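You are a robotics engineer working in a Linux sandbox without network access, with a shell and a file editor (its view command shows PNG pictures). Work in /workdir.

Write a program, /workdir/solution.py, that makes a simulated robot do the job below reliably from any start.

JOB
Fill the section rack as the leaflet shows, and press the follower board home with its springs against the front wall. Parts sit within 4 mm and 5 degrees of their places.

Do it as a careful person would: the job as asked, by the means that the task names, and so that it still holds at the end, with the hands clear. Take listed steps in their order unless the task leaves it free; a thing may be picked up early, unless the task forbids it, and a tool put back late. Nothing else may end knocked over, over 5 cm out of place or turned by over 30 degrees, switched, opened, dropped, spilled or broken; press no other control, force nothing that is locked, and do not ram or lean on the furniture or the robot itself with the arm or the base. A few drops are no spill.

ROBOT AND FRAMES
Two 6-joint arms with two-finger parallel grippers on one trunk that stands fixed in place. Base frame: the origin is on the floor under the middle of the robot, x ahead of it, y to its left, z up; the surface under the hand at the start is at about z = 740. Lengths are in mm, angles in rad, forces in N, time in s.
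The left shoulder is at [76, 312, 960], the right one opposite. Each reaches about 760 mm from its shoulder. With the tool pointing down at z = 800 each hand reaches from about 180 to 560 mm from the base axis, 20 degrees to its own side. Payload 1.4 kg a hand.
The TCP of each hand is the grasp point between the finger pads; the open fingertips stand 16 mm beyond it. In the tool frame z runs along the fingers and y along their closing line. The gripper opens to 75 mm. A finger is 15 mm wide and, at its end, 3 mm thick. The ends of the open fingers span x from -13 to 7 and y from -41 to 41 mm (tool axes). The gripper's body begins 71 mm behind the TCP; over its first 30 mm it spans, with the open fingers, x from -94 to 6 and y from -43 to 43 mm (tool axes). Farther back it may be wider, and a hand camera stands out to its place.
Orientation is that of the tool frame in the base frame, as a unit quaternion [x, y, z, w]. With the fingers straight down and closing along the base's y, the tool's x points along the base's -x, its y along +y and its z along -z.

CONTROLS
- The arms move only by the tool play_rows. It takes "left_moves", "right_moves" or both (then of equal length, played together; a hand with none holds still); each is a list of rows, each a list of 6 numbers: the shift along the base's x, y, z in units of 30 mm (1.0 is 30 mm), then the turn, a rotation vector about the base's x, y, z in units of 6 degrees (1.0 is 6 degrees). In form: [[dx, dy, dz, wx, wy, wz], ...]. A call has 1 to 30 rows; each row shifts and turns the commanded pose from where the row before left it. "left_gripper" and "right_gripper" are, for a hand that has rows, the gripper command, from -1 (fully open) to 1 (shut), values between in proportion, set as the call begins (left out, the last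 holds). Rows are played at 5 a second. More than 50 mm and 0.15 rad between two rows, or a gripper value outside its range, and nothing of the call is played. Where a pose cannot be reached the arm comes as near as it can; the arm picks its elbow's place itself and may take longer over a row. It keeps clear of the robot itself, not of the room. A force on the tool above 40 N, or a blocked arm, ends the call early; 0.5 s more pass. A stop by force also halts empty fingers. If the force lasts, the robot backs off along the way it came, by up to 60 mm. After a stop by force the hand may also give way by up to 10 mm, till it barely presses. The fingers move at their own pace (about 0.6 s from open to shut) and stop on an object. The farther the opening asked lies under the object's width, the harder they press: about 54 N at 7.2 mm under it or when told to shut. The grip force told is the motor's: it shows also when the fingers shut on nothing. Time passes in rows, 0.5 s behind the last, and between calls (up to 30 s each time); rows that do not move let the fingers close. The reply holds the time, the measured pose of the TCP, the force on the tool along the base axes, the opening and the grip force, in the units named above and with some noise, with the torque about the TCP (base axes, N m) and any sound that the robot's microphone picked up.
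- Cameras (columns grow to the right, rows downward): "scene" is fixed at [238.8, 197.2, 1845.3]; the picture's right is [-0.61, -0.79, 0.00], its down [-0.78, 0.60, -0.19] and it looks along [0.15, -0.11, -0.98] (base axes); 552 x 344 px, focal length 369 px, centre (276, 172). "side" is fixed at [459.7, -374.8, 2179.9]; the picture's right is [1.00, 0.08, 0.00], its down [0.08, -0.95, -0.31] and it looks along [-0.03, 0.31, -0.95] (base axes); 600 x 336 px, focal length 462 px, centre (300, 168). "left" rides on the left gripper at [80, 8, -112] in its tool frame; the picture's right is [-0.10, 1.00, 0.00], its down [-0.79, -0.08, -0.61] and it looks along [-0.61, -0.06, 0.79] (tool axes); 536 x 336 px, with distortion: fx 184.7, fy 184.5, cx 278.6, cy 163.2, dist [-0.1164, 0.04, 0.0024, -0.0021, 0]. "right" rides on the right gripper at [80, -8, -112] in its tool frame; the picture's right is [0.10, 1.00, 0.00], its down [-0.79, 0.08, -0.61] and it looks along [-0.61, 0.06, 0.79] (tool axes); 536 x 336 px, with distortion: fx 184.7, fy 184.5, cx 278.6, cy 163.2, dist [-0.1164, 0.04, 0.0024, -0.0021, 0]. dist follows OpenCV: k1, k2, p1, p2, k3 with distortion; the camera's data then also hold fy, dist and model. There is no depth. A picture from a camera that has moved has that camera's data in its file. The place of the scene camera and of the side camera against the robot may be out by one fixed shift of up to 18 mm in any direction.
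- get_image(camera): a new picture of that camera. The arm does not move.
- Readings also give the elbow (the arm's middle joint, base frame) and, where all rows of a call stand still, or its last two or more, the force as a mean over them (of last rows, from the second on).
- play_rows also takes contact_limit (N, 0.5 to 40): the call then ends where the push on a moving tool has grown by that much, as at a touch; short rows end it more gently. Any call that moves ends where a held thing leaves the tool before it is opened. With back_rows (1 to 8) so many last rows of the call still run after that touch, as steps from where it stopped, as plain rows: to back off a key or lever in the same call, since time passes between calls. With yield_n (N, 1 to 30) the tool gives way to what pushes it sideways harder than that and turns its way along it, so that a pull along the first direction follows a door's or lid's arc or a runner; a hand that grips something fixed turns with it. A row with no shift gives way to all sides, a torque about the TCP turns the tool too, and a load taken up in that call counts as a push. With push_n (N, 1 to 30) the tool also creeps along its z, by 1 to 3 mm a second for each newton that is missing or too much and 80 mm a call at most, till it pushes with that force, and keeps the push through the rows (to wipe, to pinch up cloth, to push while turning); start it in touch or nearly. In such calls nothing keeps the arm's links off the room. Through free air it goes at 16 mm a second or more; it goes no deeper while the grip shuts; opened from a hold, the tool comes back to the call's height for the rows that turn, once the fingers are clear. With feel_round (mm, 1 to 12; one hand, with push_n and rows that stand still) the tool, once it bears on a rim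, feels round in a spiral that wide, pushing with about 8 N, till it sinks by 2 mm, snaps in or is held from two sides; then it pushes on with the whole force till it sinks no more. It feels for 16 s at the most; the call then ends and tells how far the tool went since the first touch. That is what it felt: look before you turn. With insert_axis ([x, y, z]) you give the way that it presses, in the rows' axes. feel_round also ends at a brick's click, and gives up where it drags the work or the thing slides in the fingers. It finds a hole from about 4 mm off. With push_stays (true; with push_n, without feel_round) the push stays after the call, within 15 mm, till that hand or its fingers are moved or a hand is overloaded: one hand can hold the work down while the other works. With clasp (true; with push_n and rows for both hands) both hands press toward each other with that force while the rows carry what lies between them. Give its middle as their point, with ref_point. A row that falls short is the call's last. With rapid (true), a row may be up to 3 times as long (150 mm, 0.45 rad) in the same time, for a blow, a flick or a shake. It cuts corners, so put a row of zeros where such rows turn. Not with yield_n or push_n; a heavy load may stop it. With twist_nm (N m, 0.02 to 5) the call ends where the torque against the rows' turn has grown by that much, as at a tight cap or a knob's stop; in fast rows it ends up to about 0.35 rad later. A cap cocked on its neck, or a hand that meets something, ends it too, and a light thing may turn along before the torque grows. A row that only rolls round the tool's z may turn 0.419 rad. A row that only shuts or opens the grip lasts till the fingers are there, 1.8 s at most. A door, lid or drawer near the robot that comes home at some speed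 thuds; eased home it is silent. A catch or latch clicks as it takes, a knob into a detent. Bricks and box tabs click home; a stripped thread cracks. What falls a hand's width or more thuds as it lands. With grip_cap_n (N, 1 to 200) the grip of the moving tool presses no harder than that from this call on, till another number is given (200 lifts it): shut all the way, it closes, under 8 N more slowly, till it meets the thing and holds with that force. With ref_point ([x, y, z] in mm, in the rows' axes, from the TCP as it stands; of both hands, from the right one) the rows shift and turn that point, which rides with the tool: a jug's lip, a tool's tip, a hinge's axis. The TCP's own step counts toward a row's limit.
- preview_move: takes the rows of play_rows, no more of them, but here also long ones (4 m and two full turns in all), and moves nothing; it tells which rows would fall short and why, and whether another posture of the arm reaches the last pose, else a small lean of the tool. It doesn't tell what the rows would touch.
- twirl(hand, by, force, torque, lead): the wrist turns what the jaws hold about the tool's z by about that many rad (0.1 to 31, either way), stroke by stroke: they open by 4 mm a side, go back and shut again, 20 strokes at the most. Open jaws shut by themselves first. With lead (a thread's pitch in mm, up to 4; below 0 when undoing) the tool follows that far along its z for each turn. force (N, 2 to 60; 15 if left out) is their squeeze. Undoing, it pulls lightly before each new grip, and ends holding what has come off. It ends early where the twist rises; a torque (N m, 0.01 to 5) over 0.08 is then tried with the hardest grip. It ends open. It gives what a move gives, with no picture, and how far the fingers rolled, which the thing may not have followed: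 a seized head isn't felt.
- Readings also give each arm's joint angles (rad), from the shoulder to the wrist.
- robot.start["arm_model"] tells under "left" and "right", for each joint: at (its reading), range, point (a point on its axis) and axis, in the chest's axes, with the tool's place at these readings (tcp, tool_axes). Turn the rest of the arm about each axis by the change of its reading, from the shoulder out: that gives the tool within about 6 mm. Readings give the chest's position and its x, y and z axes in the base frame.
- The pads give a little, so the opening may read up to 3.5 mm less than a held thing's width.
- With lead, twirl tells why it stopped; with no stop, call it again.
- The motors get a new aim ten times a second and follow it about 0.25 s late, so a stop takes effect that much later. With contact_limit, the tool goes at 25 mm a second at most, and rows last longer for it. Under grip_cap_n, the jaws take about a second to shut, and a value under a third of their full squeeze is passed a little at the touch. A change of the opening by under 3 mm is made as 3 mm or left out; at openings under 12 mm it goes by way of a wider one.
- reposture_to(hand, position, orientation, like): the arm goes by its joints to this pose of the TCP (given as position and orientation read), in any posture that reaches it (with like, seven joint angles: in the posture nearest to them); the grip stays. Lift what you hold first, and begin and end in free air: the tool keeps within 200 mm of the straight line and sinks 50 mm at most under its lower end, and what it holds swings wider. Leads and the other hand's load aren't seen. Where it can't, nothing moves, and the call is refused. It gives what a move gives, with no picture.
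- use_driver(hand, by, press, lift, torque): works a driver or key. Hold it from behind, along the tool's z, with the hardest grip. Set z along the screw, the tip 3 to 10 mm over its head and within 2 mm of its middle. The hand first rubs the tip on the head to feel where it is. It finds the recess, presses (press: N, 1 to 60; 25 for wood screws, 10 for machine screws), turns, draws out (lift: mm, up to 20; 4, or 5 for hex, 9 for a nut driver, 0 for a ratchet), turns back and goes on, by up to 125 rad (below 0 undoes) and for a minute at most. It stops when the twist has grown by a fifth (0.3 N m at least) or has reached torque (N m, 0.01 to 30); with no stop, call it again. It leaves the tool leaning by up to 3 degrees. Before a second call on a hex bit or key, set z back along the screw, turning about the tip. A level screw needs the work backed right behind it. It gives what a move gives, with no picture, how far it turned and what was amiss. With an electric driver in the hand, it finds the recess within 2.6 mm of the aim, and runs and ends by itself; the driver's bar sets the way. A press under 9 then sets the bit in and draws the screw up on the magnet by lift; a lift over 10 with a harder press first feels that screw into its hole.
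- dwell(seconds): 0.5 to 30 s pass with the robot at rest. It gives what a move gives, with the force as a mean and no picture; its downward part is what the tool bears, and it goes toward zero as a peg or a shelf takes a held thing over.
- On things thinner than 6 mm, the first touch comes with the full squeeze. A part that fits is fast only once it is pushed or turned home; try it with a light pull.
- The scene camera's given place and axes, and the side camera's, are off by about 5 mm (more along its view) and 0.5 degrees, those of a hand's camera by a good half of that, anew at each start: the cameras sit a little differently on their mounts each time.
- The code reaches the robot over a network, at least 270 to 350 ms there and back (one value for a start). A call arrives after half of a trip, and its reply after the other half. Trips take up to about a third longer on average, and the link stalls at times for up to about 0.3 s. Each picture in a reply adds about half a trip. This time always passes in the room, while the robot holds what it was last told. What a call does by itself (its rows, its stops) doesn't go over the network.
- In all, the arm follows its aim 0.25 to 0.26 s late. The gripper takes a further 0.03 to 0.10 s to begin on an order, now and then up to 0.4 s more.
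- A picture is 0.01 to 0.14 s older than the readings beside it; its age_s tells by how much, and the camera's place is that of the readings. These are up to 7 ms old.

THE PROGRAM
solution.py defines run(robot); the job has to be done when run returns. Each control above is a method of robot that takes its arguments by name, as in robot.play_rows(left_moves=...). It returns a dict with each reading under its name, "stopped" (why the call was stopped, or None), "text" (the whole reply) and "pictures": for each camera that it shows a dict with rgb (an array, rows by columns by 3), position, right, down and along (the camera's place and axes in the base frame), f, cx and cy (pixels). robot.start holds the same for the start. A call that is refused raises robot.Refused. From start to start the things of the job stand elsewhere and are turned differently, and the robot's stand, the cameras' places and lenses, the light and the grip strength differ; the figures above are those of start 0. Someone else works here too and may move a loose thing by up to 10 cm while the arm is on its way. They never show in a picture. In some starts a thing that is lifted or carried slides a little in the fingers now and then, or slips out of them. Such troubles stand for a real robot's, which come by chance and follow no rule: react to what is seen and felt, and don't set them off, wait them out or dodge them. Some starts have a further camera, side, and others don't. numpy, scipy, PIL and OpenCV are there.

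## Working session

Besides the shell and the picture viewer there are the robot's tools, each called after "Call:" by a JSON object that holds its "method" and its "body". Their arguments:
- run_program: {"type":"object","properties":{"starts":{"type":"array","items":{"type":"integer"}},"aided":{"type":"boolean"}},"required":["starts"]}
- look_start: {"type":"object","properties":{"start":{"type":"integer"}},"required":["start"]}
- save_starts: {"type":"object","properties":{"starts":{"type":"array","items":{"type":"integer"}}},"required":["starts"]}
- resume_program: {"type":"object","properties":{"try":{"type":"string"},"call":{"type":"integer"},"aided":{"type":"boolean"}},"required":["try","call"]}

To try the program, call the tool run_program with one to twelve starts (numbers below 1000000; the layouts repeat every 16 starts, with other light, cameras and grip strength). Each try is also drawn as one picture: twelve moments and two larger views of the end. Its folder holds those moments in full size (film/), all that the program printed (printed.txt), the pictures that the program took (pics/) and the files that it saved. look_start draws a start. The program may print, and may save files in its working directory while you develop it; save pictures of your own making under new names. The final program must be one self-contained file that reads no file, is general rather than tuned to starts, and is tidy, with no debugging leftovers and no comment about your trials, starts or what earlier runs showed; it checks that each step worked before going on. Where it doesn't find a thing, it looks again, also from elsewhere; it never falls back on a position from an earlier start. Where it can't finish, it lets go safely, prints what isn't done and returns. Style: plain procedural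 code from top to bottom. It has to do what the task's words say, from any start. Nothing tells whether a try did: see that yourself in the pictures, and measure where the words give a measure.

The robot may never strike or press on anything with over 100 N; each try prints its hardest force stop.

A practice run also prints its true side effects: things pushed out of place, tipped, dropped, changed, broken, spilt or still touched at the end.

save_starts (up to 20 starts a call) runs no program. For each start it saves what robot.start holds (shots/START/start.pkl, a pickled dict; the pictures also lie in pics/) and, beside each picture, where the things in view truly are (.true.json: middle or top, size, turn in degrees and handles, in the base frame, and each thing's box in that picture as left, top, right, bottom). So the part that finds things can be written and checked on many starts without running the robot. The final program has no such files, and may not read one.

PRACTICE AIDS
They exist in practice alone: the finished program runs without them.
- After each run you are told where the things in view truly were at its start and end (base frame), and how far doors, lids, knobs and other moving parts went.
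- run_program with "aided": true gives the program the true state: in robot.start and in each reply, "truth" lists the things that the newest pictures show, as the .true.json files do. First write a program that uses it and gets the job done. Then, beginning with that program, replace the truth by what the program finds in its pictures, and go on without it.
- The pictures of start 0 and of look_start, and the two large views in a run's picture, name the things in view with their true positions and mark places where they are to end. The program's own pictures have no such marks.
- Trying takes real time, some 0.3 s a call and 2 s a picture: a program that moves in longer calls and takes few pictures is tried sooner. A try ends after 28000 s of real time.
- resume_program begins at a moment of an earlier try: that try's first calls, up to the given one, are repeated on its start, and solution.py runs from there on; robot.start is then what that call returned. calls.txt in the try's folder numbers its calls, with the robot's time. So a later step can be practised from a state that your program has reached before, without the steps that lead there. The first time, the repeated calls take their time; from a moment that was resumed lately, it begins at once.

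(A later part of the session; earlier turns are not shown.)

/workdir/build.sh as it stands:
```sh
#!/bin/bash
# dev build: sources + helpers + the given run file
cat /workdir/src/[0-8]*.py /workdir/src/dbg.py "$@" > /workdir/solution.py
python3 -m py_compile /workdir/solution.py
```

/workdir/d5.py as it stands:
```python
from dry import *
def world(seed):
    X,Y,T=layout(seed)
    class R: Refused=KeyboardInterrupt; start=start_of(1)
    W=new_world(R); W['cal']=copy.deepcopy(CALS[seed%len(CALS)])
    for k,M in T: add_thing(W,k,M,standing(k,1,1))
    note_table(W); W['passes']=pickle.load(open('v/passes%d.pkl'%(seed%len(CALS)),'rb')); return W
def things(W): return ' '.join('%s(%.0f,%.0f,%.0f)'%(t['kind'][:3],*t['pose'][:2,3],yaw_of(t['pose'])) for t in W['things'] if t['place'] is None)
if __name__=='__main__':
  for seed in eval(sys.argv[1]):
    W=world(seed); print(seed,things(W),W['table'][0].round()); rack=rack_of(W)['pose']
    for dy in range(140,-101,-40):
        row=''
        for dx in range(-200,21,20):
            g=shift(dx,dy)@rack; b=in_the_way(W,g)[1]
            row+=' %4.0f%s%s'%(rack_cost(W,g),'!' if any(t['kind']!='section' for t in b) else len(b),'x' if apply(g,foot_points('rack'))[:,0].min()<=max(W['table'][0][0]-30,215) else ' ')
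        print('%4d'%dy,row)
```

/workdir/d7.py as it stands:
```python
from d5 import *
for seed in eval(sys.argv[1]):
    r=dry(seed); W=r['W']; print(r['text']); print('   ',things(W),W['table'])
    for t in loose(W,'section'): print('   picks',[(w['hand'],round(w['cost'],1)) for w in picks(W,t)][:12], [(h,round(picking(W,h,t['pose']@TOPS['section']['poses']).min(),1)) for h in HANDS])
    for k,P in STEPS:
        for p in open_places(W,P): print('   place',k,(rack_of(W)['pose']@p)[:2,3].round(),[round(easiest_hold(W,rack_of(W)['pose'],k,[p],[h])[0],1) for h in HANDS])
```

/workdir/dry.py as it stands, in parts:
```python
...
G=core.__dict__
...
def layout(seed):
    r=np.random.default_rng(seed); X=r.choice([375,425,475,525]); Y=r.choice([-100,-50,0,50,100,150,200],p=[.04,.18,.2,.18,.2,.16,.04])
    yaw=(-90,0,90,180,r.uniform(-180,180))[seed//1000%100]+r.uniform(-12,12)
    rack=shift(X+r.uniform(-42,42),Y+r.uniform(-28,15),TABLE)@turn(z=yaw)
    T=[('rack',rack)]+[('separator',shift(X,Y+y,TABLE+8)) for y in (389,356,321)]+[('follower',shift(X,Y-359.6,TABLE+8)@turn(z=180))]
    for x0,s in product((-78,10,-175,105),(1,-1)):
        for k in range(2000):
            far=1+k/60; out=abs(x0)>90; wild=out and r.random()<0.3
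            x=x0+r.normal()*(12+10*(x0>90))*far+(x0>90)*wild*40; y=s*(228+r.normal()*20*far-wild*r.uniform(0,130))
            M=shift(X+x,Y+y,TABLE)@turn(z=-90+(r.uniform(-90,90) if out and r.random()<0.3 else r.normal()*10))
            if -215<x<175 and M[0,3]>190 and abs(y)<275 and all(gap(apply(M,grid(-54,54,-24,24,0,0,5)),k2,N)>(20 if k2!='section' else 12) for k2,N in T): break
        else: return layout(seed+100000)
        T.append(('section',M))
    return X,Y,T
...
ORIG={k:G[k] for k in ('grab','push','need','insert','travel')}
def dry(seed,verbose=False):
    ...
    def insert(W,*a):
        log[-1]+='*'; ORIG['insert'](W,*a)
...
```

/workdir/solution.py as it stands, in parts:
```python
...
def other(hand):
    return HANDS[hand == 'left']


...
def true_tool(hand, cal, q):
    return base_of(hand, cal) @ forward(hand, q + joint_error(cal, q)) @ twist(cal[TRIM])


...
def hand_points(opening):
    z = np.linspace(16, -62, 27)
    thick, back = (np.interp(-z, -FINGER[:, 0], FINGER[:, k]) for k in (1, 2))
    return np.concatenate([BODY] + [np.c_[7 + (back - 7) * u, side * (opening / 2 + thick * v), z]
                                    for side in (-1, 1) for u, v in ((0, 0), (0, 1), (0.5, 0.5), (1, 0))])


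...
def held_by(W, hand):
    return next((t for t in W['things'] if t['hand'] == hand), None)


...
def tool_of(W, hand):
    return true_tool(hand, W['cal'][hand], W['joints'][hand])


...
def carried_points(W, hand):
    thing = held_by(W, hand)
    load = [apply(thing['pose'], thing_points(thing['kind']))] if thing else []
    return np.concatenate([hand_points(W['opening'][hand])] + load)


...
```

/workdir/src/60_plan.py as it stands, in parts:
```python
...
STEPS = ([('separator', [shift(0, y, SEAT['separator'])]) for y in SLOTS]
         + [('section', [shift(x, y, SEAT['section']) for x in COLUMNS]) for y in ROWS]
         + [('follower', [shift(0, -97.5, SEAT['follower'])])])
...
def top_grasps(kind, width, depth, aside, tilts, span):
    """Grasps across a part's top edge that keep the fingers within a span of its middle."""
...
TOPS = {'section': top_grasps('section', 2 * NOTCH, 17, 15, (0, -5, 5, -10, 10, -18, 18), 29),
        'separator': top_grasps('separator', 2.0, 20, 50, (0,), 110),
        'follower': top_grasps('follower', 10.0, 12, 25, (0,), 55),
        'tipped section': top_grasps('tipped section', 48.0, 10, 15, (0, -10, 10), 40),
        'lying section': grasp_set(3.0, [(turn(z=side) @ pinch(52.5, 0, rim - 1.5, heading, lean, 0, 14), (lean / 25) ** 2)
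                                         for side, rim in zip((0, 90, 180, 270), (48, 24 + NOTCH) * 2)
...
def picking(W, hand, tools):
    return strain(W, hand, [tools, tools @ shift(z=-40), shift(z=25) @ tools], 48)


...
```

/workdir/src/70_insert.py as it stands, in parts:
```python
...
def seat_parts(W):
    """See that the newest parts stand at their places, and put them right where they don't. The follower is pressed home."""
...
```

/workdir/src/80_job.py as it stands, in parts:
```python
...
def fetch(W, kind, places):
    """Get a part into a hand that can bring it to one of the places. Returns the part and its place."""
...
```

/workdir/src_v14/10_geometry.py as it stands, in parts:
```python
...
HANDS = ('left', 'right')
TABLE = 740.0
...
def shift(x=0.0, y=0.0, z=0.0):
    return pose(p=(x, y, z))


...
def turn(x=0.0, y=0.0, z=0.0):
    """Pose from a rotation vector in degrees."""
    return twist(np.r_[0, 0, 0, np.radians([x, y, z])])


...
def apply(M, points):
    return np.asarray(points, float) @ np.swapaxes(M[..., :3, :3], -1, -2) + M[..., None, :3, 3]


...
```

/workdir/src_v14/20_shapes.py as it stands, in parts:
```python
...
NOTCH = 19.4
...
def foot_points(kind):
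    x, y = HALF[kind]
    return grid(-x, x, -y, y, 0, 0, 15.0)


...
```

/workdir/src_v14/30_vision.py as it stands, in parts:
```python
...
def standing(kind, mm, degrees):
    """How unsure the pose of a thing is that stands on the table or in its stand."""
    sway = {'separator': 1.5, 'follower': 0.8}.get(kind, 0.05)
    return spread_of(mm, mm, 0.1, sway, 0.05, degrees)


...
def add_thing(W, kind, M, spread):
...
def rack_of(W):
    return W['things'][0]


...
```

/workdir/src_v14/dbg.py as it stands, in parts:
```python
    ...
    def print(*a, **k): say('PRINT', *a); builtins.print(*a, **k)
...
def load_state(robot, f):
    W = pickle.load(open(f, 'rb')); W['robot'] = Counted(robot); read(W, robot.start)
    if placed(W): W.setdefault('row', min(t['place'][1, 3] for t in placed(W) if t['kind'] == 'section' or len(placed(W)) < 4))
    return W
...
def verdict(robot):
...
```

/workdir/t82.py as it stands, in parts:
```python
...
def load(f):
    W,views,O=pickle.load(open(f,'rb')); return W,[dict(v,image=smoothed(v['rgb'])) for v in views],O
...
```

```bash
cd /workdir; cat > d9.py <<'E'
from d5 import *
W=world(1); W['things']=W['things'][:1]; rack_of(W)['pose']=shift(900,0,TABLE); t=add_thing(W,'section',np.eye(4),standing('section',1,1))
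def ch(c): return ' #' if c>99 else '%2d'%c
for g in (TOPS['section'],top_grasps('section', 2 * NOTCH, 17, 15, (0, -5, 5, -10, 10, -18, 18,-25,25), 29)):
 for xs in (range(180,211,5),range(600,721,15)):
  print(list(xs))
  for y in range(300,-301,-100):
    rows=[]
    for yaw in (-120,-105,-90,-75,-60):
        r=''
        for x in xs:
            t['pose']=shift(x,y,TABLE)@turn(z=yaw)
            c=min((g['costs']+picking(W,h,t['pose']@g['poses'])).min() for h in HANDS)
            r+=ch(c) if apply(t['pose'],foot_points('section'))[:,0].min()>145 else ' .'
        rows.append(r)
    print('%4d'%y,'|'.join(rows))
E
python3 d9.py; grep -n "^--" runs/06[238]_start{197,213,229}/out.txt 2>/dev/null | cut -c1-170 | grep -E "at \[ *(19|2[0-3])"
```

```text
[180, 185, 190, 195, 200, 205, 210]
 300  . . . # 3 2 1| . # # # # 4 3| # # # # # # #| . # # # # # 3| . . . # 4 3 2
 200  . . . 8 4 3 2| . # # # # # 3| # # # # # # #| . # # # # 4 3| . . . # 3 2 1
 100  . . . 4 3 2 1| . # # # # 4 3| # # # # # # 6| . # # # # 3 2| . . . 4 3 2 1
   0  . . . 4 3 2 1| . # # # # 4 3| # # # # # # 4| . # # # 4 3 2| . . . 3 2 1 0
-100  . . . # 3 2 1| . # # # # 4 3| # # # # # # 3| . # # # 4 3 2| . . . 3 2 1 0
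-200  . . . # 3 2 1| . # # # # 4 3| # # # # # 6 4| . # # # # 5 3| . . . 6 3 2 1
-300  . . . # 3 2 1| . # # # # # 3| # # # # # # 8| . # # # # # 3| . . . # 3 2 1
[600, 615, 630, 645, 660, 675, 690, 705, 720]
 300  1 2 3 510 # # # #| 1 2 4 5 # # # # #| 4 4 5 # # # # # #| 1 2 4 5 # # # # #| 0 1 3 4 7 # # # #
 200  1 2 4 6 # # # # #| 4 4 8 # # # # # #| 4 4 6 # # # # # #| 0 1 4 5 # # # # #| 1 2 3 5 # # # # #
 100  5 # # # # # # # #| 7 # # # # # # # #| 4 5 # # # # # # #| 3 511 # # # # # #| 2 3 9 # # # # # #
   0  9 # # # # # # # #| # # # # # # # # #| 8 # # # # # # # #| # # # # # # # # #| # # # # # # # # #
-100  1 2 4 # # # # # #| 2 3 6 # # # # # #| 2 4 6 # # # # # #| 4 8 # # # # # # #| 4 6 # # # # # # #
-200  1 1 2 3 6 # # # #| 0 1 1 4 5 # # # #| 1 4 4 8 # # # # #| 2 4 412 # # # # #| 0 1 3 4 7 # # # #
-300  0 0 1 2 4 7 # # #| 0 1 3 4 7 # # # #| 1 4 4 6 # # # # #| 0 1 3 4 6 # # # #| 1 1 2 4 5 # # # #
[180, 185, 190, 195, 200, 205, 210]
 300  . . . # 3 2 1| . # # # # 4 3| # # # # # # #| . # # # # # 3| . . . # 4 3 2
 200  . . . 8 4 3 2| . # # # # # 3| # # # # # # #| . # # # # 4 3| . . . # 3 2 1
 100  . . . 4 3 2 1| . # # # # 4 3| # # # # # # 6| . # # # # 3 2| . . . 4 3 2 1
   0  . . . 4 3 2 1| . # # # # 4 3| # # # # # # 4| . # # # 4 3 2| . . . 3 2 1 0
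-100  . . . # 3 2 1| . # # # # 4 3| # # # # # # 3| . # # # 4 3 2| . . . 3 2 1 0
-200  . . . # 3 2 1| . # # # # 4 3| # # # # # 6 4| . # # # # 5 3| . . . 6 3 2 1
-300  . . . # 3 2 1| . # # # # # 3| # # # # # # 8| . # # # # # 3| . . . # 3 2 1
[600, 615, 630, 645, 660, 675, 690, 705, 720]
 300  1 2 3 5 8 9 # # #| 1 2 4 5 711 # # #| 4 4 5 7 9 # # # #| 1 2 4 5 711 # # #| 0 1 3 4 7 915 # #
 200  1 2 4 6 812 # # #| 4 4 7 712 # # # #| 4 4 6 710 # # # #| 0 1 4 5 811 # # #| 1 2 3 5 812 # # #
 100  5 7 8 # # # # # #| 7 710 # # # # # #| 4 5 711 # # # # #| 3 5 810 # # # # #| 2 3 811 # # # # #
   0  9 # # # # # # # #| 811 # # # # # # #| 810 # # # # # # #| 816 # # # # # # #|12 # # # # # # # #
-100  1 2 4 914 # # # #| 2 3 6 811 # # # #| 2 4 6 813 # # # #| 4 7 712 # # # # #| 4 6 7 9 # # # # #
-200  1 1 2 3 6 915 # #| 0 1 1 4 5 813 # #| 1 4 4 7 712 # # #| 2 4 4 7 816 # # #| 0 1 3 4 7 815 # #
-300  0 0 1 2 4 71017 #| 0 1 3 4 7 813 # #| 1 4 4 6 710 # # #| 0 1 3 4 6 814 # #| 1 1 2 4 5 810 # #
runs/062_start197/out.txt:111:-- section 7 at [ 223. -140.] right cost 1.5 G [ -6.6  -0.2 104. ] [-178.2   19.9 -174.7] -> [-54. -15.] 180 t 884.9
runs/062_start197/out.txt:143:-- section 8 at [238. 263.] left cost 0.0 G [  0.    0.  105.5] [ -0.   0. 180.] -> [-54. -66.] 180 t 1095.0
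runs/068_start229/out.txt:113:-- section 7 at [ 224. -143.] right cost 1.2 G [ -7.1   0.  105.6] [180.  25. 180.] -> [-54. -15.] 180 t 936.2
```

```bash
cd /workdir; sed -i 's/if -215<x<175 and M\[0,3\]>190 and/if -215<x<175 and apply(M,foot_points("section"))[:,0].min()>160 and (x<90 or abs(y)>125) and/; s/X=r.choice(\[375,425,475,525\])/X=r.choice([375,425,475,525],p=[.15,.35,.3,.2])/' dry.py
cat ex/r13.py; grep -B1 "^-- follower" runs/068_start232/out.txt runs/068_start224/out.txt | cut -c1-200
cat > ex/r20.py <<'E'

def run(robot):
    f = max(((np.linalg.norm(np.subtract(pickle.load(open(f, 'rb'))['joints']['left'], np.delete(robot.start['left_joint angles'], 2))) * -1, f) for f in FILES))[1]
    W = load_state(robot, f); say(f)
    force = 'right' if '224' in f else 'left'
    inner = placing
    globals()['placing'] = lambda W, rack, hand, kind, place, grasps: inner(W, rack, hand, kind, place, grasps) + (0 if hand == force else np.inf)
    try:
        kind, places = STEPS[-1]
        insert(W, *fetch(W, kind, places)); seat_parts(W)
    except Exception: say(traceback.format_exc()[-900:])
    verdict(robot)
FILES = ['/workdir/runs/068_start224/s14.pkl', '/workdir/runs/068_start232/s13.pkl']
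E
grep STATE runs/068_start232/out.txt | tail -4
```

```text
# stress test: a corner is put on the rim on purpose and heights read 5 mm low, in the first attempt
def run(robot):
    global seen_heights, posed
    W = load_state(robot, '/workdir/runs/064_start210/s11.pkl')
    real_seen, real_posed, real_enter = seen_heights, posed, ENTER['separator']
    for n, case in enumerate(('both', 'second', 'first', 'none', 'both', 'none', 'second', 'none')):
        tries = [0]
        def enter(W, thing, place, stray):
            global seen_heights, posed
            tries[0] += 1
            s = low_end(W, thing['hand'], place)
            if tries[0] == 1 and case != 'none':
                seen_heights = lambda W, t: real_seen(W, t) - 5 * (caller() != 'sinks_freely')
                pivot = {'first': shift(-113 * s, place[1, 3]), 'second': shift(113 * s, place[1, 3])}.get(case)
                off = shift(y=4) if pivot is None else pivot @ turn(z=1.1) @ inverse(pivot)
                posed = lambda kind, place, x, y, h, *a: (off if h > 100 else np.eye(4)) @ real_posed(kind, place, x, y, h, *a)
            try: ok = real_enter(W, thing, place, stray)
            finally: seen_heights, posed = real_seen, real_posed
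            say('   ENTER', case, tries[0], ok)
            return ok
        ENTER['separator'] = enter
        try:
            if n == 0:
                thing, place = fetch(W, 'separator', STEPS[2][1])
            else:
                way = best_regrasp(W, thing); make_room(W, way, thing['pose']); grab(W, way); lift(W, way); thing['place'] = None
                lead(W, thing, posed('separator', place, 0, 0, 125), step=8)
            insert(W, thing, place); seat_parts(W)
        except Trouble as t:
            say('FAILED', t); break
    clear_hands(W)
runs/068_start232/out.txt-STATE s14 t 1260.4 calls 559
runs/068_start232/out.txt:-- follower 9 at [ 425. -362.] right cost 2.4 G [ 14.8  -0.  109.8] [ -0.  35. 180.] -> [  0. -98.] 0 t 1268.9
--
runs/068_start224/out.txt-STATE s14 t 1379.7 calls 586
runs/068_start224/out.txt:-- follower 9 at [ 473. -314.] right cost 7.8 G [ 90.7  -0.  107.2] [ -0.  45. 180.] -> [320.  20.] -105 t 1379.7
--
runs/068_start224/out.txt-  102 hand_over 83 c [-171.9   12.3  175.3] z 117.4..125.3 rot [-1.3  1.8 72.4] T [-177.7   12.2  175. ] tilt 1 foot 120 R 410 30 2
runs/068_start224/out.txt:-- follower 9 at [16. -2.] left cost 4.6 G [-27.3   0.  109.8] [180.  35. 180.] -> [240.  40.] -105 t 1415.3
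STATE s13 t 1166.1 calls 518
STATE s14 t 1260.4 calls 559
STATE s15 t 1535.2 calls 685
STATE s16 t 1552.0 calls 690
```

```bash
cd /workdir; sed -i 's#068_start232/s13#068_start232/s14#' ex/r20.py; ./build.sh ex/r20.py; (N=1 nohup python3 dry.py '[n for n in range(100,140)]' > v/dry2.txt 2>&1 &)
```

```text
(no output)
```

Call:
{"method": "resume_program", "body": {"try": "068_start224", "call": 586, "aided": true}}

```text
start 224: the program ran to its end; ended at 1618 s after 87 calls; force stops 0; side effects: none; picture: runs/070_start224/film.png
truly, at the start (base frame, mm): section rack middle [501.0, 31.0, 798.0], turned 3.0 degrees; separator middle [475.0, 439.0, 792.0], turned 0.0 degrees; separator middle [475.0, 406.0, 792.0], turned 0.0 degrees; separator middle [475.0, 371.0, 792.0], turned 0.0 degrees; comb section middle [625.0, 242.0, 794.0], turned -67.0 degrees; comb section middle [648.0, -176.0, 794.0], turned -82.0 degrees; comb section middle [508.0, 280.0, 794.0], turned -81.0 degrees; comb section middle [498.0, -173.0, 794.0], turned -80.0 degrees; comb section middle [396.0, 282.0, 794.0], turned -97.0 degrees; comb section middle [403.0, -178.0, 794.0], turned -89.0 degrees; comb section middle [299.0, 291.0, 794.0], turned -68.0 degrees; comb section middle [306.0, -75.0, 794.0], turned -100.0 degrees; sprung follower board middle [475.0, -304.0, 802.0], turned -180.0 degrees
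truly, at the end (base frame, mm): section rack middle [410.0, 30.0, 798.0], turned 2.0 degrees; separator middle [411.0, 41.0, 800.0], turned 2.0 degrees; separator middle [409.0, 93.0, 800.0], turned 2.0 degrees; separator middle [412.0, -10.0, 800.0], turned 2.0 degrees; comb section middle [358.0, -39.0, 800.0], turned 2.0 degrees; comb section middle [466.0, -33.0, 800.0], turned -178.0 degrees; comb section middle [460.0, 120.0, 800.0], turned -178.0 degrees; comb section middle [464.0, 18.0, 800.0], turned -178.0 degrees; comb section middle [352.0, 116.0, 800.0], turned -178.0 degrees; comb section middle [356.0, 14.0, 800.0], turned -178.0 degrees; comb section middle [354.0, 64.0, 800.0], turned -178.0 degrees; comb section middle [463.0, 69.0, 800.0], turned 3.0 degrees; sprung follower board middle [415.0, -72.0, 801.0], turned 2.0 degrees
```

Call:
{"method": "resume_program", "body": {"try": "068_start232", "call": 559, "aided": true}}

```text
start 232: the program ran to its end; ended at 1541 s after 108 calls; force stops 0; side effects: none; picture: runs/071_start232/film.png
truly, at the start (base frame, mm): section rack middle [406.0, -10.0, 798.0], turned 169.0 degrees; separator middle [425.0, 389.0, 792.0], turned 0.0 degrees; separator middle [425.0, 356.0, 792.0], turned 0.0 degrees; separator middle [425.0, 321.0, 792.0], turned 0.0 degrees; comb section middle [510.0, 227.0, 794.0], turned -92.0 degrees; comb section middle [545.0, -252.0, 794.0], turned -93.0 degrees; comb section middle [434.0, 206.0, 794.0], turned -91.0 degrees; comb section middle [470.0, -265.0, 794.0], turned -98.0 degrees; comb section middle [360.0, 224.0, 794.0], turned -83.0 degrees; comb section middle [347.0, -263.0, 794.0], turned -85.0 degrees; comb section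 middle [249.0, 242.0, 794.0], turned 25.0 degrees; comb section middle [223.0, -244.0, 794.0], turned -92.0 degrees; sprung follower board middle [425.0, -354.0, 802.0], turned -180.0 degrees
truly, at the end (base frame, mm): section rack middle [371.0, -35.0, 798.0], turned 171.0 degrees; separator middle [378.0, 4.0, 800.0], turned -9.0 degrees; separator middle [362.0, -97.0, 800.0], turned -9.0 degrees; separator middle [370.0, -47.0, 800.0], turned -9.0 degrees; comb section middle [428.0, -29.0, 800.0], turned 171.0 degrees; comb section middle [311.0, -63.0, 800.0], turned -9.0 degrees; comb section middle [419.0, -80.0, 800.0], turned -9.0 degrees; comb section middle [303.0, -114.0, 800.0], turned -9.0 degrees; comb section middle [319.0, -13.0, 800.0], turned -9.0 degrees; comb section middle [411.0, -131.0, 800.0], turned -9.0 degrees; comb section middle [327.0, 37.0, 800.0], turned -9.0 degrees; comb section middle [434.0, 21.0, 800.0], turned -9.0 degrees; sprung follower board middle [387.0, 65.0, 801.0], turned 171.0 degrees; leaflet middle [716.0, 114.0, 873.0], turned -80.0 degrees
```

```bash
cd /workdir; cut -c1-200 runs/070_start224/out.txt; cut -c1-200 runs/071_start232/out.txt; pgrep -af dry.py; cut -c1-230 v/dry2.txt
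```

```text
/workdir/runs/068_start224/s14.pkl
STATE s1 t 1380.5 calls 0
-- follower 9 at [ 473. -314.] right cost 14.7 G [-24.7  -0.  110.5] [ -0.   5. 180.] -> [  0. -98.] 0 t 1380.5
    1 grab      67 c [  50.8 -342.    62. ] z 7.6..8.4 rot [-0.6 -0.2 -2.3] T [  53.3 -336.1   62. ] tilt 0 foot 8 R 410 30 2
      grip 9.6
    2 lift      78 c [  50.7 -341.    85.4] z 29.9..32.8 rot [-0.   0.8 -2.4] T [  53.3 -336.1   84. ] tilt 0 foot 30 R 410 30 2
    3 hand_over 63(28) c [ -1.5  96.2 206.9] z 121.6..195.4 rot [ 26.9   7.2 -64.1] T [  3.4  96.9 205. ] tilt 25 foot 120 R 410 30 2
-- follower 9 at [37.  1.] left cost 15.2 G [ 97.    0.  101.5] [180. -70. 180.] -> [420. 150.] 120 t 1425.9
    4 grab      64 c [ -0.   94.3 207.5] z 125.7..191.2 rot [ 25.6   4.9 -64.6] T [  4.4  96.9 206. ] tilt 25 foot 121 R 410 30 2
      grip 9.6
    5 hand_over 70 c [ -0.1  96.6 204.6] z 121.5..190.0 rot [ 25.9   5.9 -64. ] T [  5.4  96.9 205. ] tilt 25 foot 120 R 410 30 2
    6 hand_over 71 c [-137.6 -171.2  173.1] z 114.9..123.3 rot [ 1.6 -1.7 57.7] T [-131.2 -176.5  172. ] tilt 3 foot 113 R 410 30 2
-- follower 9 at [-64.   1.] right cost 4.3 G [-13.9   0.  110.3] [180.  20. 180.] -> [ 280. -150.] 60 t 1476.8
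    7 grab      60 c [-137.5 -173.3  174.2] z 116.4..124.1 rot [ 1.6 -1.5 58. ] T [-130.2 -176.6  172. ] tilt 3 foot 113 R 410 30 2
      grip 9.6
    8 hand_over 57 c [-137.4 -172.7  174.9] z 116.6..125.3 rot [ 1.6 -1.8 58.2] T [-130.2 -175.6  172. ] tilt 3 foot 113 R 410 30 2
    9 insert    72/63 c [ -6.7 -99.6 190. ] z 131.4..140.7 rot [-0.8 -2.4 -0. ] T [  -4.7 -104.9  188. ] tilt 2 foot 130 R 410 30 2
   10 line_up   77/63 c [  2.  -99.6 179.3] z 118.8..132.1 rot [ 0.3 -3.5  0.2] T [   3.3 -105.2  178. ] tilt 3 foot 118 R 410 30 2
      lined     c [  0.3 -99.6 179.2] z 119.0..131.5 rot [ 0.3 -3.3 -0.1] q3 78
   11 enter_rim 77/59 c [ -2.4 -99.1 162.1] z 107.3..109.1 rot [ 1.9  0.4 -0.2] T [   0.3 -106.1  158. ] tilt 0 foot 104 R 410 30 2
   12 sinks_fre 78/59 c [ -1.  -94.4 147.3] z 92.8..93.8 rot [ 0.4 -0.2  0.5] T [   1.5 -101.1  145. ] tilt 1 foot 90 R 410 30 2
      let go c [ -0.8 -95.6  79.3] z 25.2..25.3 rot [ 0.2 -0.   0. ] open 20
   13 seat_part 79/80/83/84 c [ -0.7 -96.8  61.5] z 7.1..7.8 rot [-0.3  0.2 -0.2] T [   1.4 -102.1   61. ] tilt 0 foot 7 R 410 30 2
   14 press     80/85 c [ -0.8 -96.9  61.5] z 7.1..8.0 rot [-0.4  0.2 -0.2] T [   1.4 -102.1   61. ] tilt 0 foot 7 R 410 30 2
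   15 seat_part 79/82/87/85 c [ -0.8 -96.9  61.7] z 7.3..8.2 rot [-0.4  0.2 -0.3] T [   1.4 -102.1   61. ] tilt 0 foot 7 R 410 30 2
VERDICT [1.8 0.  1. ] [1, 1, 1, 1, 1, 1, 0, 1, 1, 1, 1, 2]
/workdir/runs/068_start232/s14.pkl
STATE s1 t 1261.2 calls 0
-- follower 9 at [ 425. -362.] right cost 18.3 G [-25.3   0.  110.5] [ -0.  -5. 180.] -> [  0. -98.] 0 t 1278.7
    1 grab      75 c [-102.7  312.5   62. ] z 7.5..8.6 rot [0.7 0.3 8.7] T [-103.2  306.6   62. ] tilt 0 foot 8 R 371 -35 171
      grip 9.4
    2 lift      93 c [-102.9  311.    82.9] z 27.5..30.4 rot [ 1.3 -0.6  8.6] T [-105.1  305.3   82. ] tilt 1 foot 27 R 371 -35 171
    3 hand_over 90 c [ 80.7  74.6 216.4] z 131.6..198.5 rot [-12.7 -15.  -80.9] T [ 75.2  74.7 214. ] tilt 18 foot 130 R 371 -35 171
-- follower 9 at [16. -0.] left cost 17.6 G [ 97.   -0.  101.5] [ -0.  70. 180.] -> [280. -75.] 90 t 1315.4
    4 grab      78 c [ 81.   75.  216.4] z 133.7..195.6 rot [-11.6 -13.9 -81.1] T [ 75.2  74.7 214. ] tilt 18 foot 130 R 371 -35 171
      grip 9.4
    5 hand_over 69 c [ 82.8  72.5 214.5] z 130.6..195.2 rot [-11.7 -14.9 -81.3] T [ 76.5  72.9 212. ] tilt 18 foot 127 R 371 -35 171
    6 hand_over 57 c [ 79.2  43.3 175.8] z 119.0..124.7 rot [-1.4  0.9 84.5] T [ 72.4  47.9 174. ] tilt 2 foot 115 R 371 -35 171
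-- follower 9 at [64.  0.] right cost 10.0 G [-95.1   0.  105.2] [ -0. -55. 180.] -> [280. -75.] 75 t 1363.5
    7 grab      62 c [ 78.9  46.  173.3] z 114.1..124.7 rot [-2.3  2.  85. ] T [ 73.4  48.1 174. ] tilt 2 foot 115 R 371 -35 171
      grip 9.4
    8 hand_over 73 c [ 79.5  46.8 173.2] z 114.4..124.1 rot [-2.5  1.5 84.9] T [ 74.2  49.2 173. ] tilt 2 foot 115 R 371 -35 171
    9 hand_over 74 c [ 89.   54.3 175.3] z 118.8..123.9 rot [  1.4   0.8 -80.2] T [ 82.5  54.6 174. ] tilt 2 foot 116 R 371 -35 171
-- follower 9 at [-30.   1.] left cost 4.8 G [ 13.9  -0.  110.3] [ -0.  20. 180.] -> [280. -75.] 90 t 1415.6
   10 grab      78 c [ 88.4  53.8 175. ] z 116.8..125.2 rot [  1.9   1.5 -80.5] T [ 82.3  55.6 174. ] tilt 2 foot 116 R 371 -35 171
      grip 9.4
   11 hand_over 76 c [ 87.3  53.6 176.4] z 118.2..126.6 rot [  2.    1.4 -80.6] T [ 81.3  55.4 175. ] tilt 2 foot 117 R 371 -35 171
   12 insert    72/65 c [  4.5 -99.4 190. ] z 132.3..139.8 rot [-0.5  2.   0.4] T [   4.3 -103.6  190. ] tilt 2 foot 131 R 371 -35 171
   13 line_up   76/66 c [   0.3 -100.6  181.3] z 121.8..133.0 rot [ 0.8  2.9 -0.1] T [   0.3 -104.2  181. ] tilt 3 foot 120 R 371 -35 171
      lined     c [ -1.2 -99.7 179.4] z 119.6..131.5 rot [0.6 3.1 0. ] q3 88
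   14 enter_rim 72/62 c [   1.9 -100.5  157.5] z 102.6..104.4 rot [-0.3 -0.4 -0.2] T [   1.3 -104.1  157. ] tilt 1 foot 102 R 371 -35 171
   15 sinks_fre 72/65 c [  1.7 -95.7 142.7] z 87.9..89.6 rot [-0.3 -0.4 -0.2] T [   0.7 -100.1  143. ] tilt 1 foot 87 R 371 -35 171
      let go c [  0.4 -97.   75.6] z 21.3..21.9 rot [ 0.1  0.2 -0.2] open 14
   16 seat_part 75/84/84/87 c [ -0.7 -97.   61.2] z 6.9..7.6 rot [ 0.1 -0.2 -0.2] T [  -0.2 -101.3   61. ] tilt 0 foot 7 R 371 -35 171
   17 press     74/80 c [ -1.  -96.2  61.1] z 6.7..7.6 rot [ 1.1 -0.2 -0.1] T [  -0.2 -101.3   61. ] tilt 0 foot 7 R 371 -35 171
   18 seat_part 74/86/83/91 c [ -0.8 -96.   61.2] z 6.9..7.6 rot [ 1.  -0.1 -0.2] T [  -0.2 -101.3   61. ] tilt 0 foot 7 R 371 -35 171
VERDICT [1.6 0.  0. ] [1, 1, 1, 1, 1, 0, 1, 1, 1, 1, 2, 1]
100 (525,50) rack 565,48,-101 OK | racL10 sepL3* sepL0* sepL0* secR1* secL2* secL0* secL1* secR0* secR1* secR2* secL9 secL0* folR0* pushR-18 pushL-10 | off 0  37s
101 (525,0) rack 508,12,-88 OK | racL8 sepL2* sepL1* sepL0* secR1* secR3* secR0* secL1* secL0* secL1* secR5* secL9 secR0* folR0* pushR-20 pushL-10 | off 0  30s
102 (425,50) rack 441,42,-95 OK | racL6 sepL1* sepL0* sepL0* secL1* secR3* secL0* secL1* secR0* secL0* secL0* secR0* folR0* pushL-10 | off 5  24s
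103 (425,0) rack 455,-24,-81 OK | secL0 racR7 sepL0* sepL0* sepL0* secL0* secR2* secL0* secR1* secL0* secL1* secR0* secR0* folR0* pushL-18 pushR-10 | off 0  37s
104 (525,100) rack 515,104,-99 FAIL no section can be brought to its place | racL8 sepL2* sepL0* sepL0* secL1* secL1* secL0* secL1* secR1* secR3 secL0* secR6 secL0* !!run>fill_rack>fetch>pick_up | off 102  29s
105 (475,200) rack 466,181,-90 OK | secL0 racL7 sepL0* sepL0* sepL0* secL0* secL0* secL0* secL0* secL0* secL1* secL2* secL4* folR3* pushL-10 | off 0  49s
106 (525,-50) rack 564,-72,-91 OK | secR0 racR9 sepL2* sepL1* sepL0* secR0* secR2* secR0* secR2* secL0* secL2* secR3* secL8 secR0* folR0* pushR-10 | off 17 hit1@13 64s
107 (475,50) rack 474,25,-84 OK | secR1 racR7 sepL0* sepL0* sepL0* secL0* secL2* secL0* secL1* secR0* secR1* secR0* secR6 secL0* folR0* pushR-9 | off 8  41s
108 (525,100) rack 503,75,-94 OK | racL8 sepL1* sepL0* sepL0* secL0* secL1* secL0* secL0* secR1* secR2 secL0* secL4 secL0* secR6 secL0* folR1* pushL-19 pushL-10 | off 0  27s
109 (475,150) rack 483,130,-94 OK | racL7 sepL0* sepL0* sepL0* secL0* secL1* secL0* secL0* secL0* secL2* secR1* secR5 secL0* folR2* pushL-10 | off 6  25s
110 (525,50) rack 503,60,-90 OK | racL8 sepL1* sepL0* sepL0* secL0* secL3* secL0* secL2* secR0* secR2* secL4 secL0* secR8 secL0* folR0* pushL-10 | off 0 hands4@13 25s
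111 (425,-50) rack 447,-73,-86 OK | racR7 sepL3* sepL1* sepL1* secR1* secR5* secR0* secR2* secR0* secR1* secL0* secL2* folR0* pushL-10 | off 3  29s
112 (375,150) rack 339,143,-102 OK | sepL0* sepL0* sepL0* secL0* secL0* secL0* secL0* secR1* secL3* secR0* secR5 secL0* folR1* | off 0  9s
113 (375,-50) rack 372,-35,-87 OK | sepL1* sepL1* sepL0* secR0* secR2* secR0* secR1* secL0* secL1* secR4 secR0* secL8 secR1* folR0* | off 0  11s
114 (475,-50) rack 484,-50,-85 OK | racR7 sepL2* sepL1* sepL0* secR0* secR3* secR0* secR1* secR0* secR0* secL0* secL2* folR0* pushL-19 pushR-10 | off 0  25s
115 (475,100) rack 433,77,-82 OK | racL6 sepL0* sepL0* sepL0* secL0* secL2* secL0* secL1* secR0* secL0* secL4* secR7 secL0* folR0* pushL-10 | off 12  25s
116 (425,150) rack 426,148,-79 OK | racL6 sepL0* sepL0* sepL0* secL0* secL1* secL0* secL0* secL0* secL0* secR1* secR3* folR1* pushL-10 | off 8  21s
117 (525,-50) rack 526,-65,-93 OK | secL1 racR8 sepL3* sepL1* sepL0* secR1* secR3* secR0* secL2* secL0* secL1* secR4 secR0* secL6 secR0* folR0* pushL-19 pushR-10 | off 0  60s
118 (525,150) rack 528,124,-97 OK | racL8 sepL1* sepL0* sepL0* secL1* secL1* secL0* secL1* secL1* secR3* secL4 secL0* secR6 secL0* folR1* pushL-10 | off 14  32s
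119 (525,100) rack 547,73,-99 OK | racL9 sepL3* sepL0* sepL0* secL1* secL2* secL0* secL1* secR1* secL4* secR0* secR6 secL0* folR1* pushL-10 | off 1  36s
120 (525,-50) rack 532,-54,-86 OK | secL0 racR8 sepL2* sepL1* sepL0* secR1* secR3* secR0* secR1* secL0* secL2* secL4* secR4* folR0* pushR-10 | off 9  50s
121 (475,0) rack 483,6,-88 OK | racL7 sepL1* sepL0* sepL0* secR1* secL2* secR0* secL1* secR0* secL1* secL1* secR4* folR0* pushL-10 | off 4  25s
122 (525,-50) rack 552,-56,-97 OK | racR9 sepL4* sepL1* sepL0* secR1* secL3* secR0* secL1* secR0* secL1* secR4* secL5* folR0* pushR-9 | off 20  33s
123 (475,-50) rack 448,-43,-98 OK | racR7 sepL1* sepL0* sepL0* secL0* secR1* secR0* secL1* secR0* secL0* secR1* secL2* folR0* pushL-19 pushR-8 | off 0  21s
124 (475,100) rack 488,112,-84 OK | racL7 sepL0* sepL0* sepL0* secL0* secL1* secL0* secL1* secR1* secL4* secR0* secR3* folR1* pushL-19 pushL-10 | off 0  26s
125 (525,50) rack 491,56,-98 OK | secL0 racL7 sepL3* sepL0* sepL0* secL1* secL2* secL0* secL2* secR1* secR4* secR4* secL4 secL0* folR1* pushL-10 | off 9  41s
126 (375,150) rack 343,126,-79 OK | sepL0* sepL0* sepL0* secL0* secL0* secL0* secL0* secL1* secR2* secL2* secR4 secL1* folR1* | off 0  7s
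127 (375,-50) rack 360,-53,-80 OK | sepL1* sepL0* sepL0* secL1* secR1* secL0* secR1* secL0* secR0* secR3* secR6 secR0* folR0* | off 0 load-25@11 body-16@11 9s
128 (475,50) rack 440,47,-92 OK | racL6 sepL1* sepL0* sepL0* secL0* secL2* secL0* secL1* secR0* secL0* secR0* secR9 secL0* folR0* pushL-10 | off 2 hands9@12 20s
129 (425,0) rack 448,6,-81 OK | racL7 sepL1* sepL0* sepL0* secL1* secR2* secL0* secR0* secL0* secR0* secL0* secR0* folR0* pushR-10 | off 7  23s
130 (425,-50) rack 446,-58,-92 OK | racR7 sepL2* sepL1* sepL0* secR0* secR2* secR0* secR1* secR0* secL1* secL0* secL1* folR0* pushL-10 | off 17  25s
131 (475,100) rack 440,114,-98 OK | racL6 sepL0* sepL0* sepL0* secL0* secL0* secL0* secL0* secL1* secR3* secL4* secR6 secL0* folR1* pushL-10 | off 6  21s
132 (375,150) rack 403,148,-81 OK | racL6 sepL0* sepL0* sepL0* secL0* secL0* secL0* secL0* secL0* secL4* secL3 secL3* secR7 secL0* folR1* pushL-10 | off 6  18s
133 (525,50) rack 533,32,-88 OK | secR0 racL8 sepL1* sepL0* sepL0* secL1* secL3* secL0* secL2* secR0* secR1* secR4* secL4 secL0* folR0* pushL-10 | off 16  55s
134 (525,50) rack 508,56,-83 OK | racL8 sepL1* sepL0* sepL0* secL1* secL4* secL0* secL2* secR0* secR2* secL4 secL0* secR7 secL0* folR0* pushL-10 | off 8  32s
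135 (475,0) rack 452,-20,-78 OK | racL7 sepL0* sepL0* sepL0* secL0* secL2* secL0* secL1* secR0* secR1* secL2* secR8 secL0* folR0* pushL-18 pushL-10 | off 0 hands1@12 26s
136 (375,-50) rack 403,-56,-93 OK | racL6 sepL2* sepL1* sepL0* secR0* secR1* secR0* secR1* secL0* secL1* secL3* secR4 secR2* folR0* pushR-10 | off 2  18s
137 (525,0) rack 522,-8,-87 OK | racR8 sepL2* sepL1* sepL0* secR1* secR4* secR0* secL2* secL0* secL2* secR4* secL7 secR0* folR0* pushR-10 | off 14  33s
138 (475,100) rack 506,97,-79 OK | secL1 racL8 sepL1* sepL0* sepL0* secL0* secL2* secL0* secL1* secR1* secR2* secR2* secL3* folR0* pushL-10 | off 2  61s
139 (425,50) rack 463,26,-100 OK | racR7 sepL1* sepL0* sepL0* secR1* secL1* secR0* secL0* secR0* secL0* secR0* secL0* folR0* pushR-10 | off 18  22s
```

```bash
cd /workdir; cp solution_v14.py solution.py; grep -n "def is_seen" -A4 src/*.py; cat > d10.py <<'E'
from d5 import *
import dry as D
orig=D.ORIG['travel']
def travel(W,hand,M,*a):
    f=G['follow']; 
    def g(W,hand,path,learn=False):
        o=other(hand); T=true_tool(hand,W['cal'][hand],np.array(path)); P=apply(T,carried_points(W,hand)); r=cKDTree(apply(tool_of(W,o),carried_points(W,o))).query(P)[0]
        if r.min()<int(sys.argv[2]):
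            k,j=np.unravel_index(r.argmin(),r.shape)
            builtins.print('  ',hand,bool(held_by(W,hand)),[x.name for x in traceback.extract_stack() if x.name in G][-5:],'d %.0f'%r.min(),'step',k,'of',len(path),'pt',P[k,j].round(),'load' if j>=len(hand_points(10)) else 'hand','other',tool_of(W,o)[:3,3].round(),'\n       from',np.degrees(W['joints'][hand]).round(),tool_of(W,hand)[:3,3].round(),'at',T[k,:3,3].round(),'to',np.degrees(path[-1]).round(),M[:3,3].round())
        f(W,hand,path,learn)
    G['follow']=g
    try: orig(W,hand,M,*a)
    finally: G['follow']=f
D.ORIG['travel']=travel
for seed in eval(sys.argv[1]): print(dry(seed)['text'])
E
python3 d10.py "[110,128,135]" 30 > v/t.txt & python3 d7.py "[104]"; wait; cat v/t.txt
```

```text
src/30_vision.py:289:def is_seen(thing, least=0.45):
src/30_vision.py-290-    count, share = thing['seen']
src/30_vision.py-291-    return count >= 15 and share > least
src/30_vision.py-292-
src/30_vision.py-293-
104 (525,100) rack 515,104,-99 FAIL no section can be brought to its place | racL8 sepL2* sepL0* sepL0* secL1* secL1* secL0* secL1* secR1* secR3 secL0* secR6 secL0* !!fill_rack>fetch>pick_up | off 102  25s
    rac(415,124,-99) fol(525,-260,180) sec(680,335,-49) (array([ 324.7, -424.6]), array([604.51, 650.  ]))
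   picks [] [('left', np.float64(inf)), ('right', np.float64(inf))]
   place section [341.  81.] [np.float64(0.0), np.float64(2.0)]
   place follower [318. 140.] [np.float64(0.0), np.float64(1.6)]
   right True ['move', 'set_down', 'travel', 'travel', 'travel'] d 4 step 25 of 29 pt [ 332.  357. 1002.] load other [ 325.  383. 1012.] 
       from [ 12.  45. 100. -23. 110.  12.] [ 636. -227.  825.] at [371. 304. 953.] to [ 69.  65.  32.  26. 119.  19.] [371. 303. 932.]
   right False ['make_room', 'watch', 'travel', 'travel', 'travel'] d 22 step 9 of 35 pt [ 309.  312. 1053.] hand other [ 325.  383. 1012.] 
       from [ 71.  61.  66.  -2. 121.  21.] [342. 279. 815.] at [342. 280. 940.] to [  2. -33. 121.  65.  53. -50.] [ 256. -215. 1042.]
110 (525,50) rack 503,60,-90 OK | racL8 sepL1* sepL0* sepL0* secL0* secL3* secL0* secL2* secR0* secR2* secL4 secL0* secR8 secL0* folR0* pushL-10 | off 0 hands4@13 26s
   right True ['move', 'set_down', 'travel', 'travel', 'travel'] d 9 step 23 of 27 pt [ 317.  334. 1001.] load other [ 325.  383. 1012.] 
       from [ 19.  45.  88.   2.  78. -13.] [583. -88. 828.] at [275. 301. 955.] to [70. 56. 41. 36. 93.  2.] [275. 300. 935.]
128 (475,50) rack 440,47,-92 OK | racL6 sepL1* sepL0* sepL0* secL0* secL2* secL0* secL1* secR0* secL0* secR0* secR9 secL0* folR0* pushL-10 | off 2 hands9@12 21s
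   right True ['move', 'set_down', 'travel', 'travel', 'travel'] d 1 step 24 of 29 pt [ 323.  353. 1001.] load other [ 325.  383. 1012.] 
       from [  9.  41. 108. -25. 102.  10.] [ 597. -248.  825.] at [376. 293. 953.] to [ 67.  59.  46.  18. 101.  10.] [337. 319. 932.]
135 (475,0) rack 452,-20,-78 OK | racL7 sepL0* sepL0* sepL0* secL0* secL2* secL0* secL1* secR0* secR1* secL2* secR8 secL0* folR0* pushL-18 pushL-10 | off 0 hands1@12 24s
```

```bash
cd /workdir; python3 - <<'E'
import cv2,numpy as np
ims=[cv2.imread('runs/070_start224/ov_%03d.jpg'%n) for n in (3,8,4,7)]
ims=[cv2.resize(i,None,fx=.75,fy=.75,interpolation=cv2.INTER_AREA) for i in ims]
cv2.imwrite('v/a.png',np.hstack([np.vstack([ims[0],ims[2]]),np.vstack([ims[1],ims[3]])]))
E
```

```text
(no output)
```

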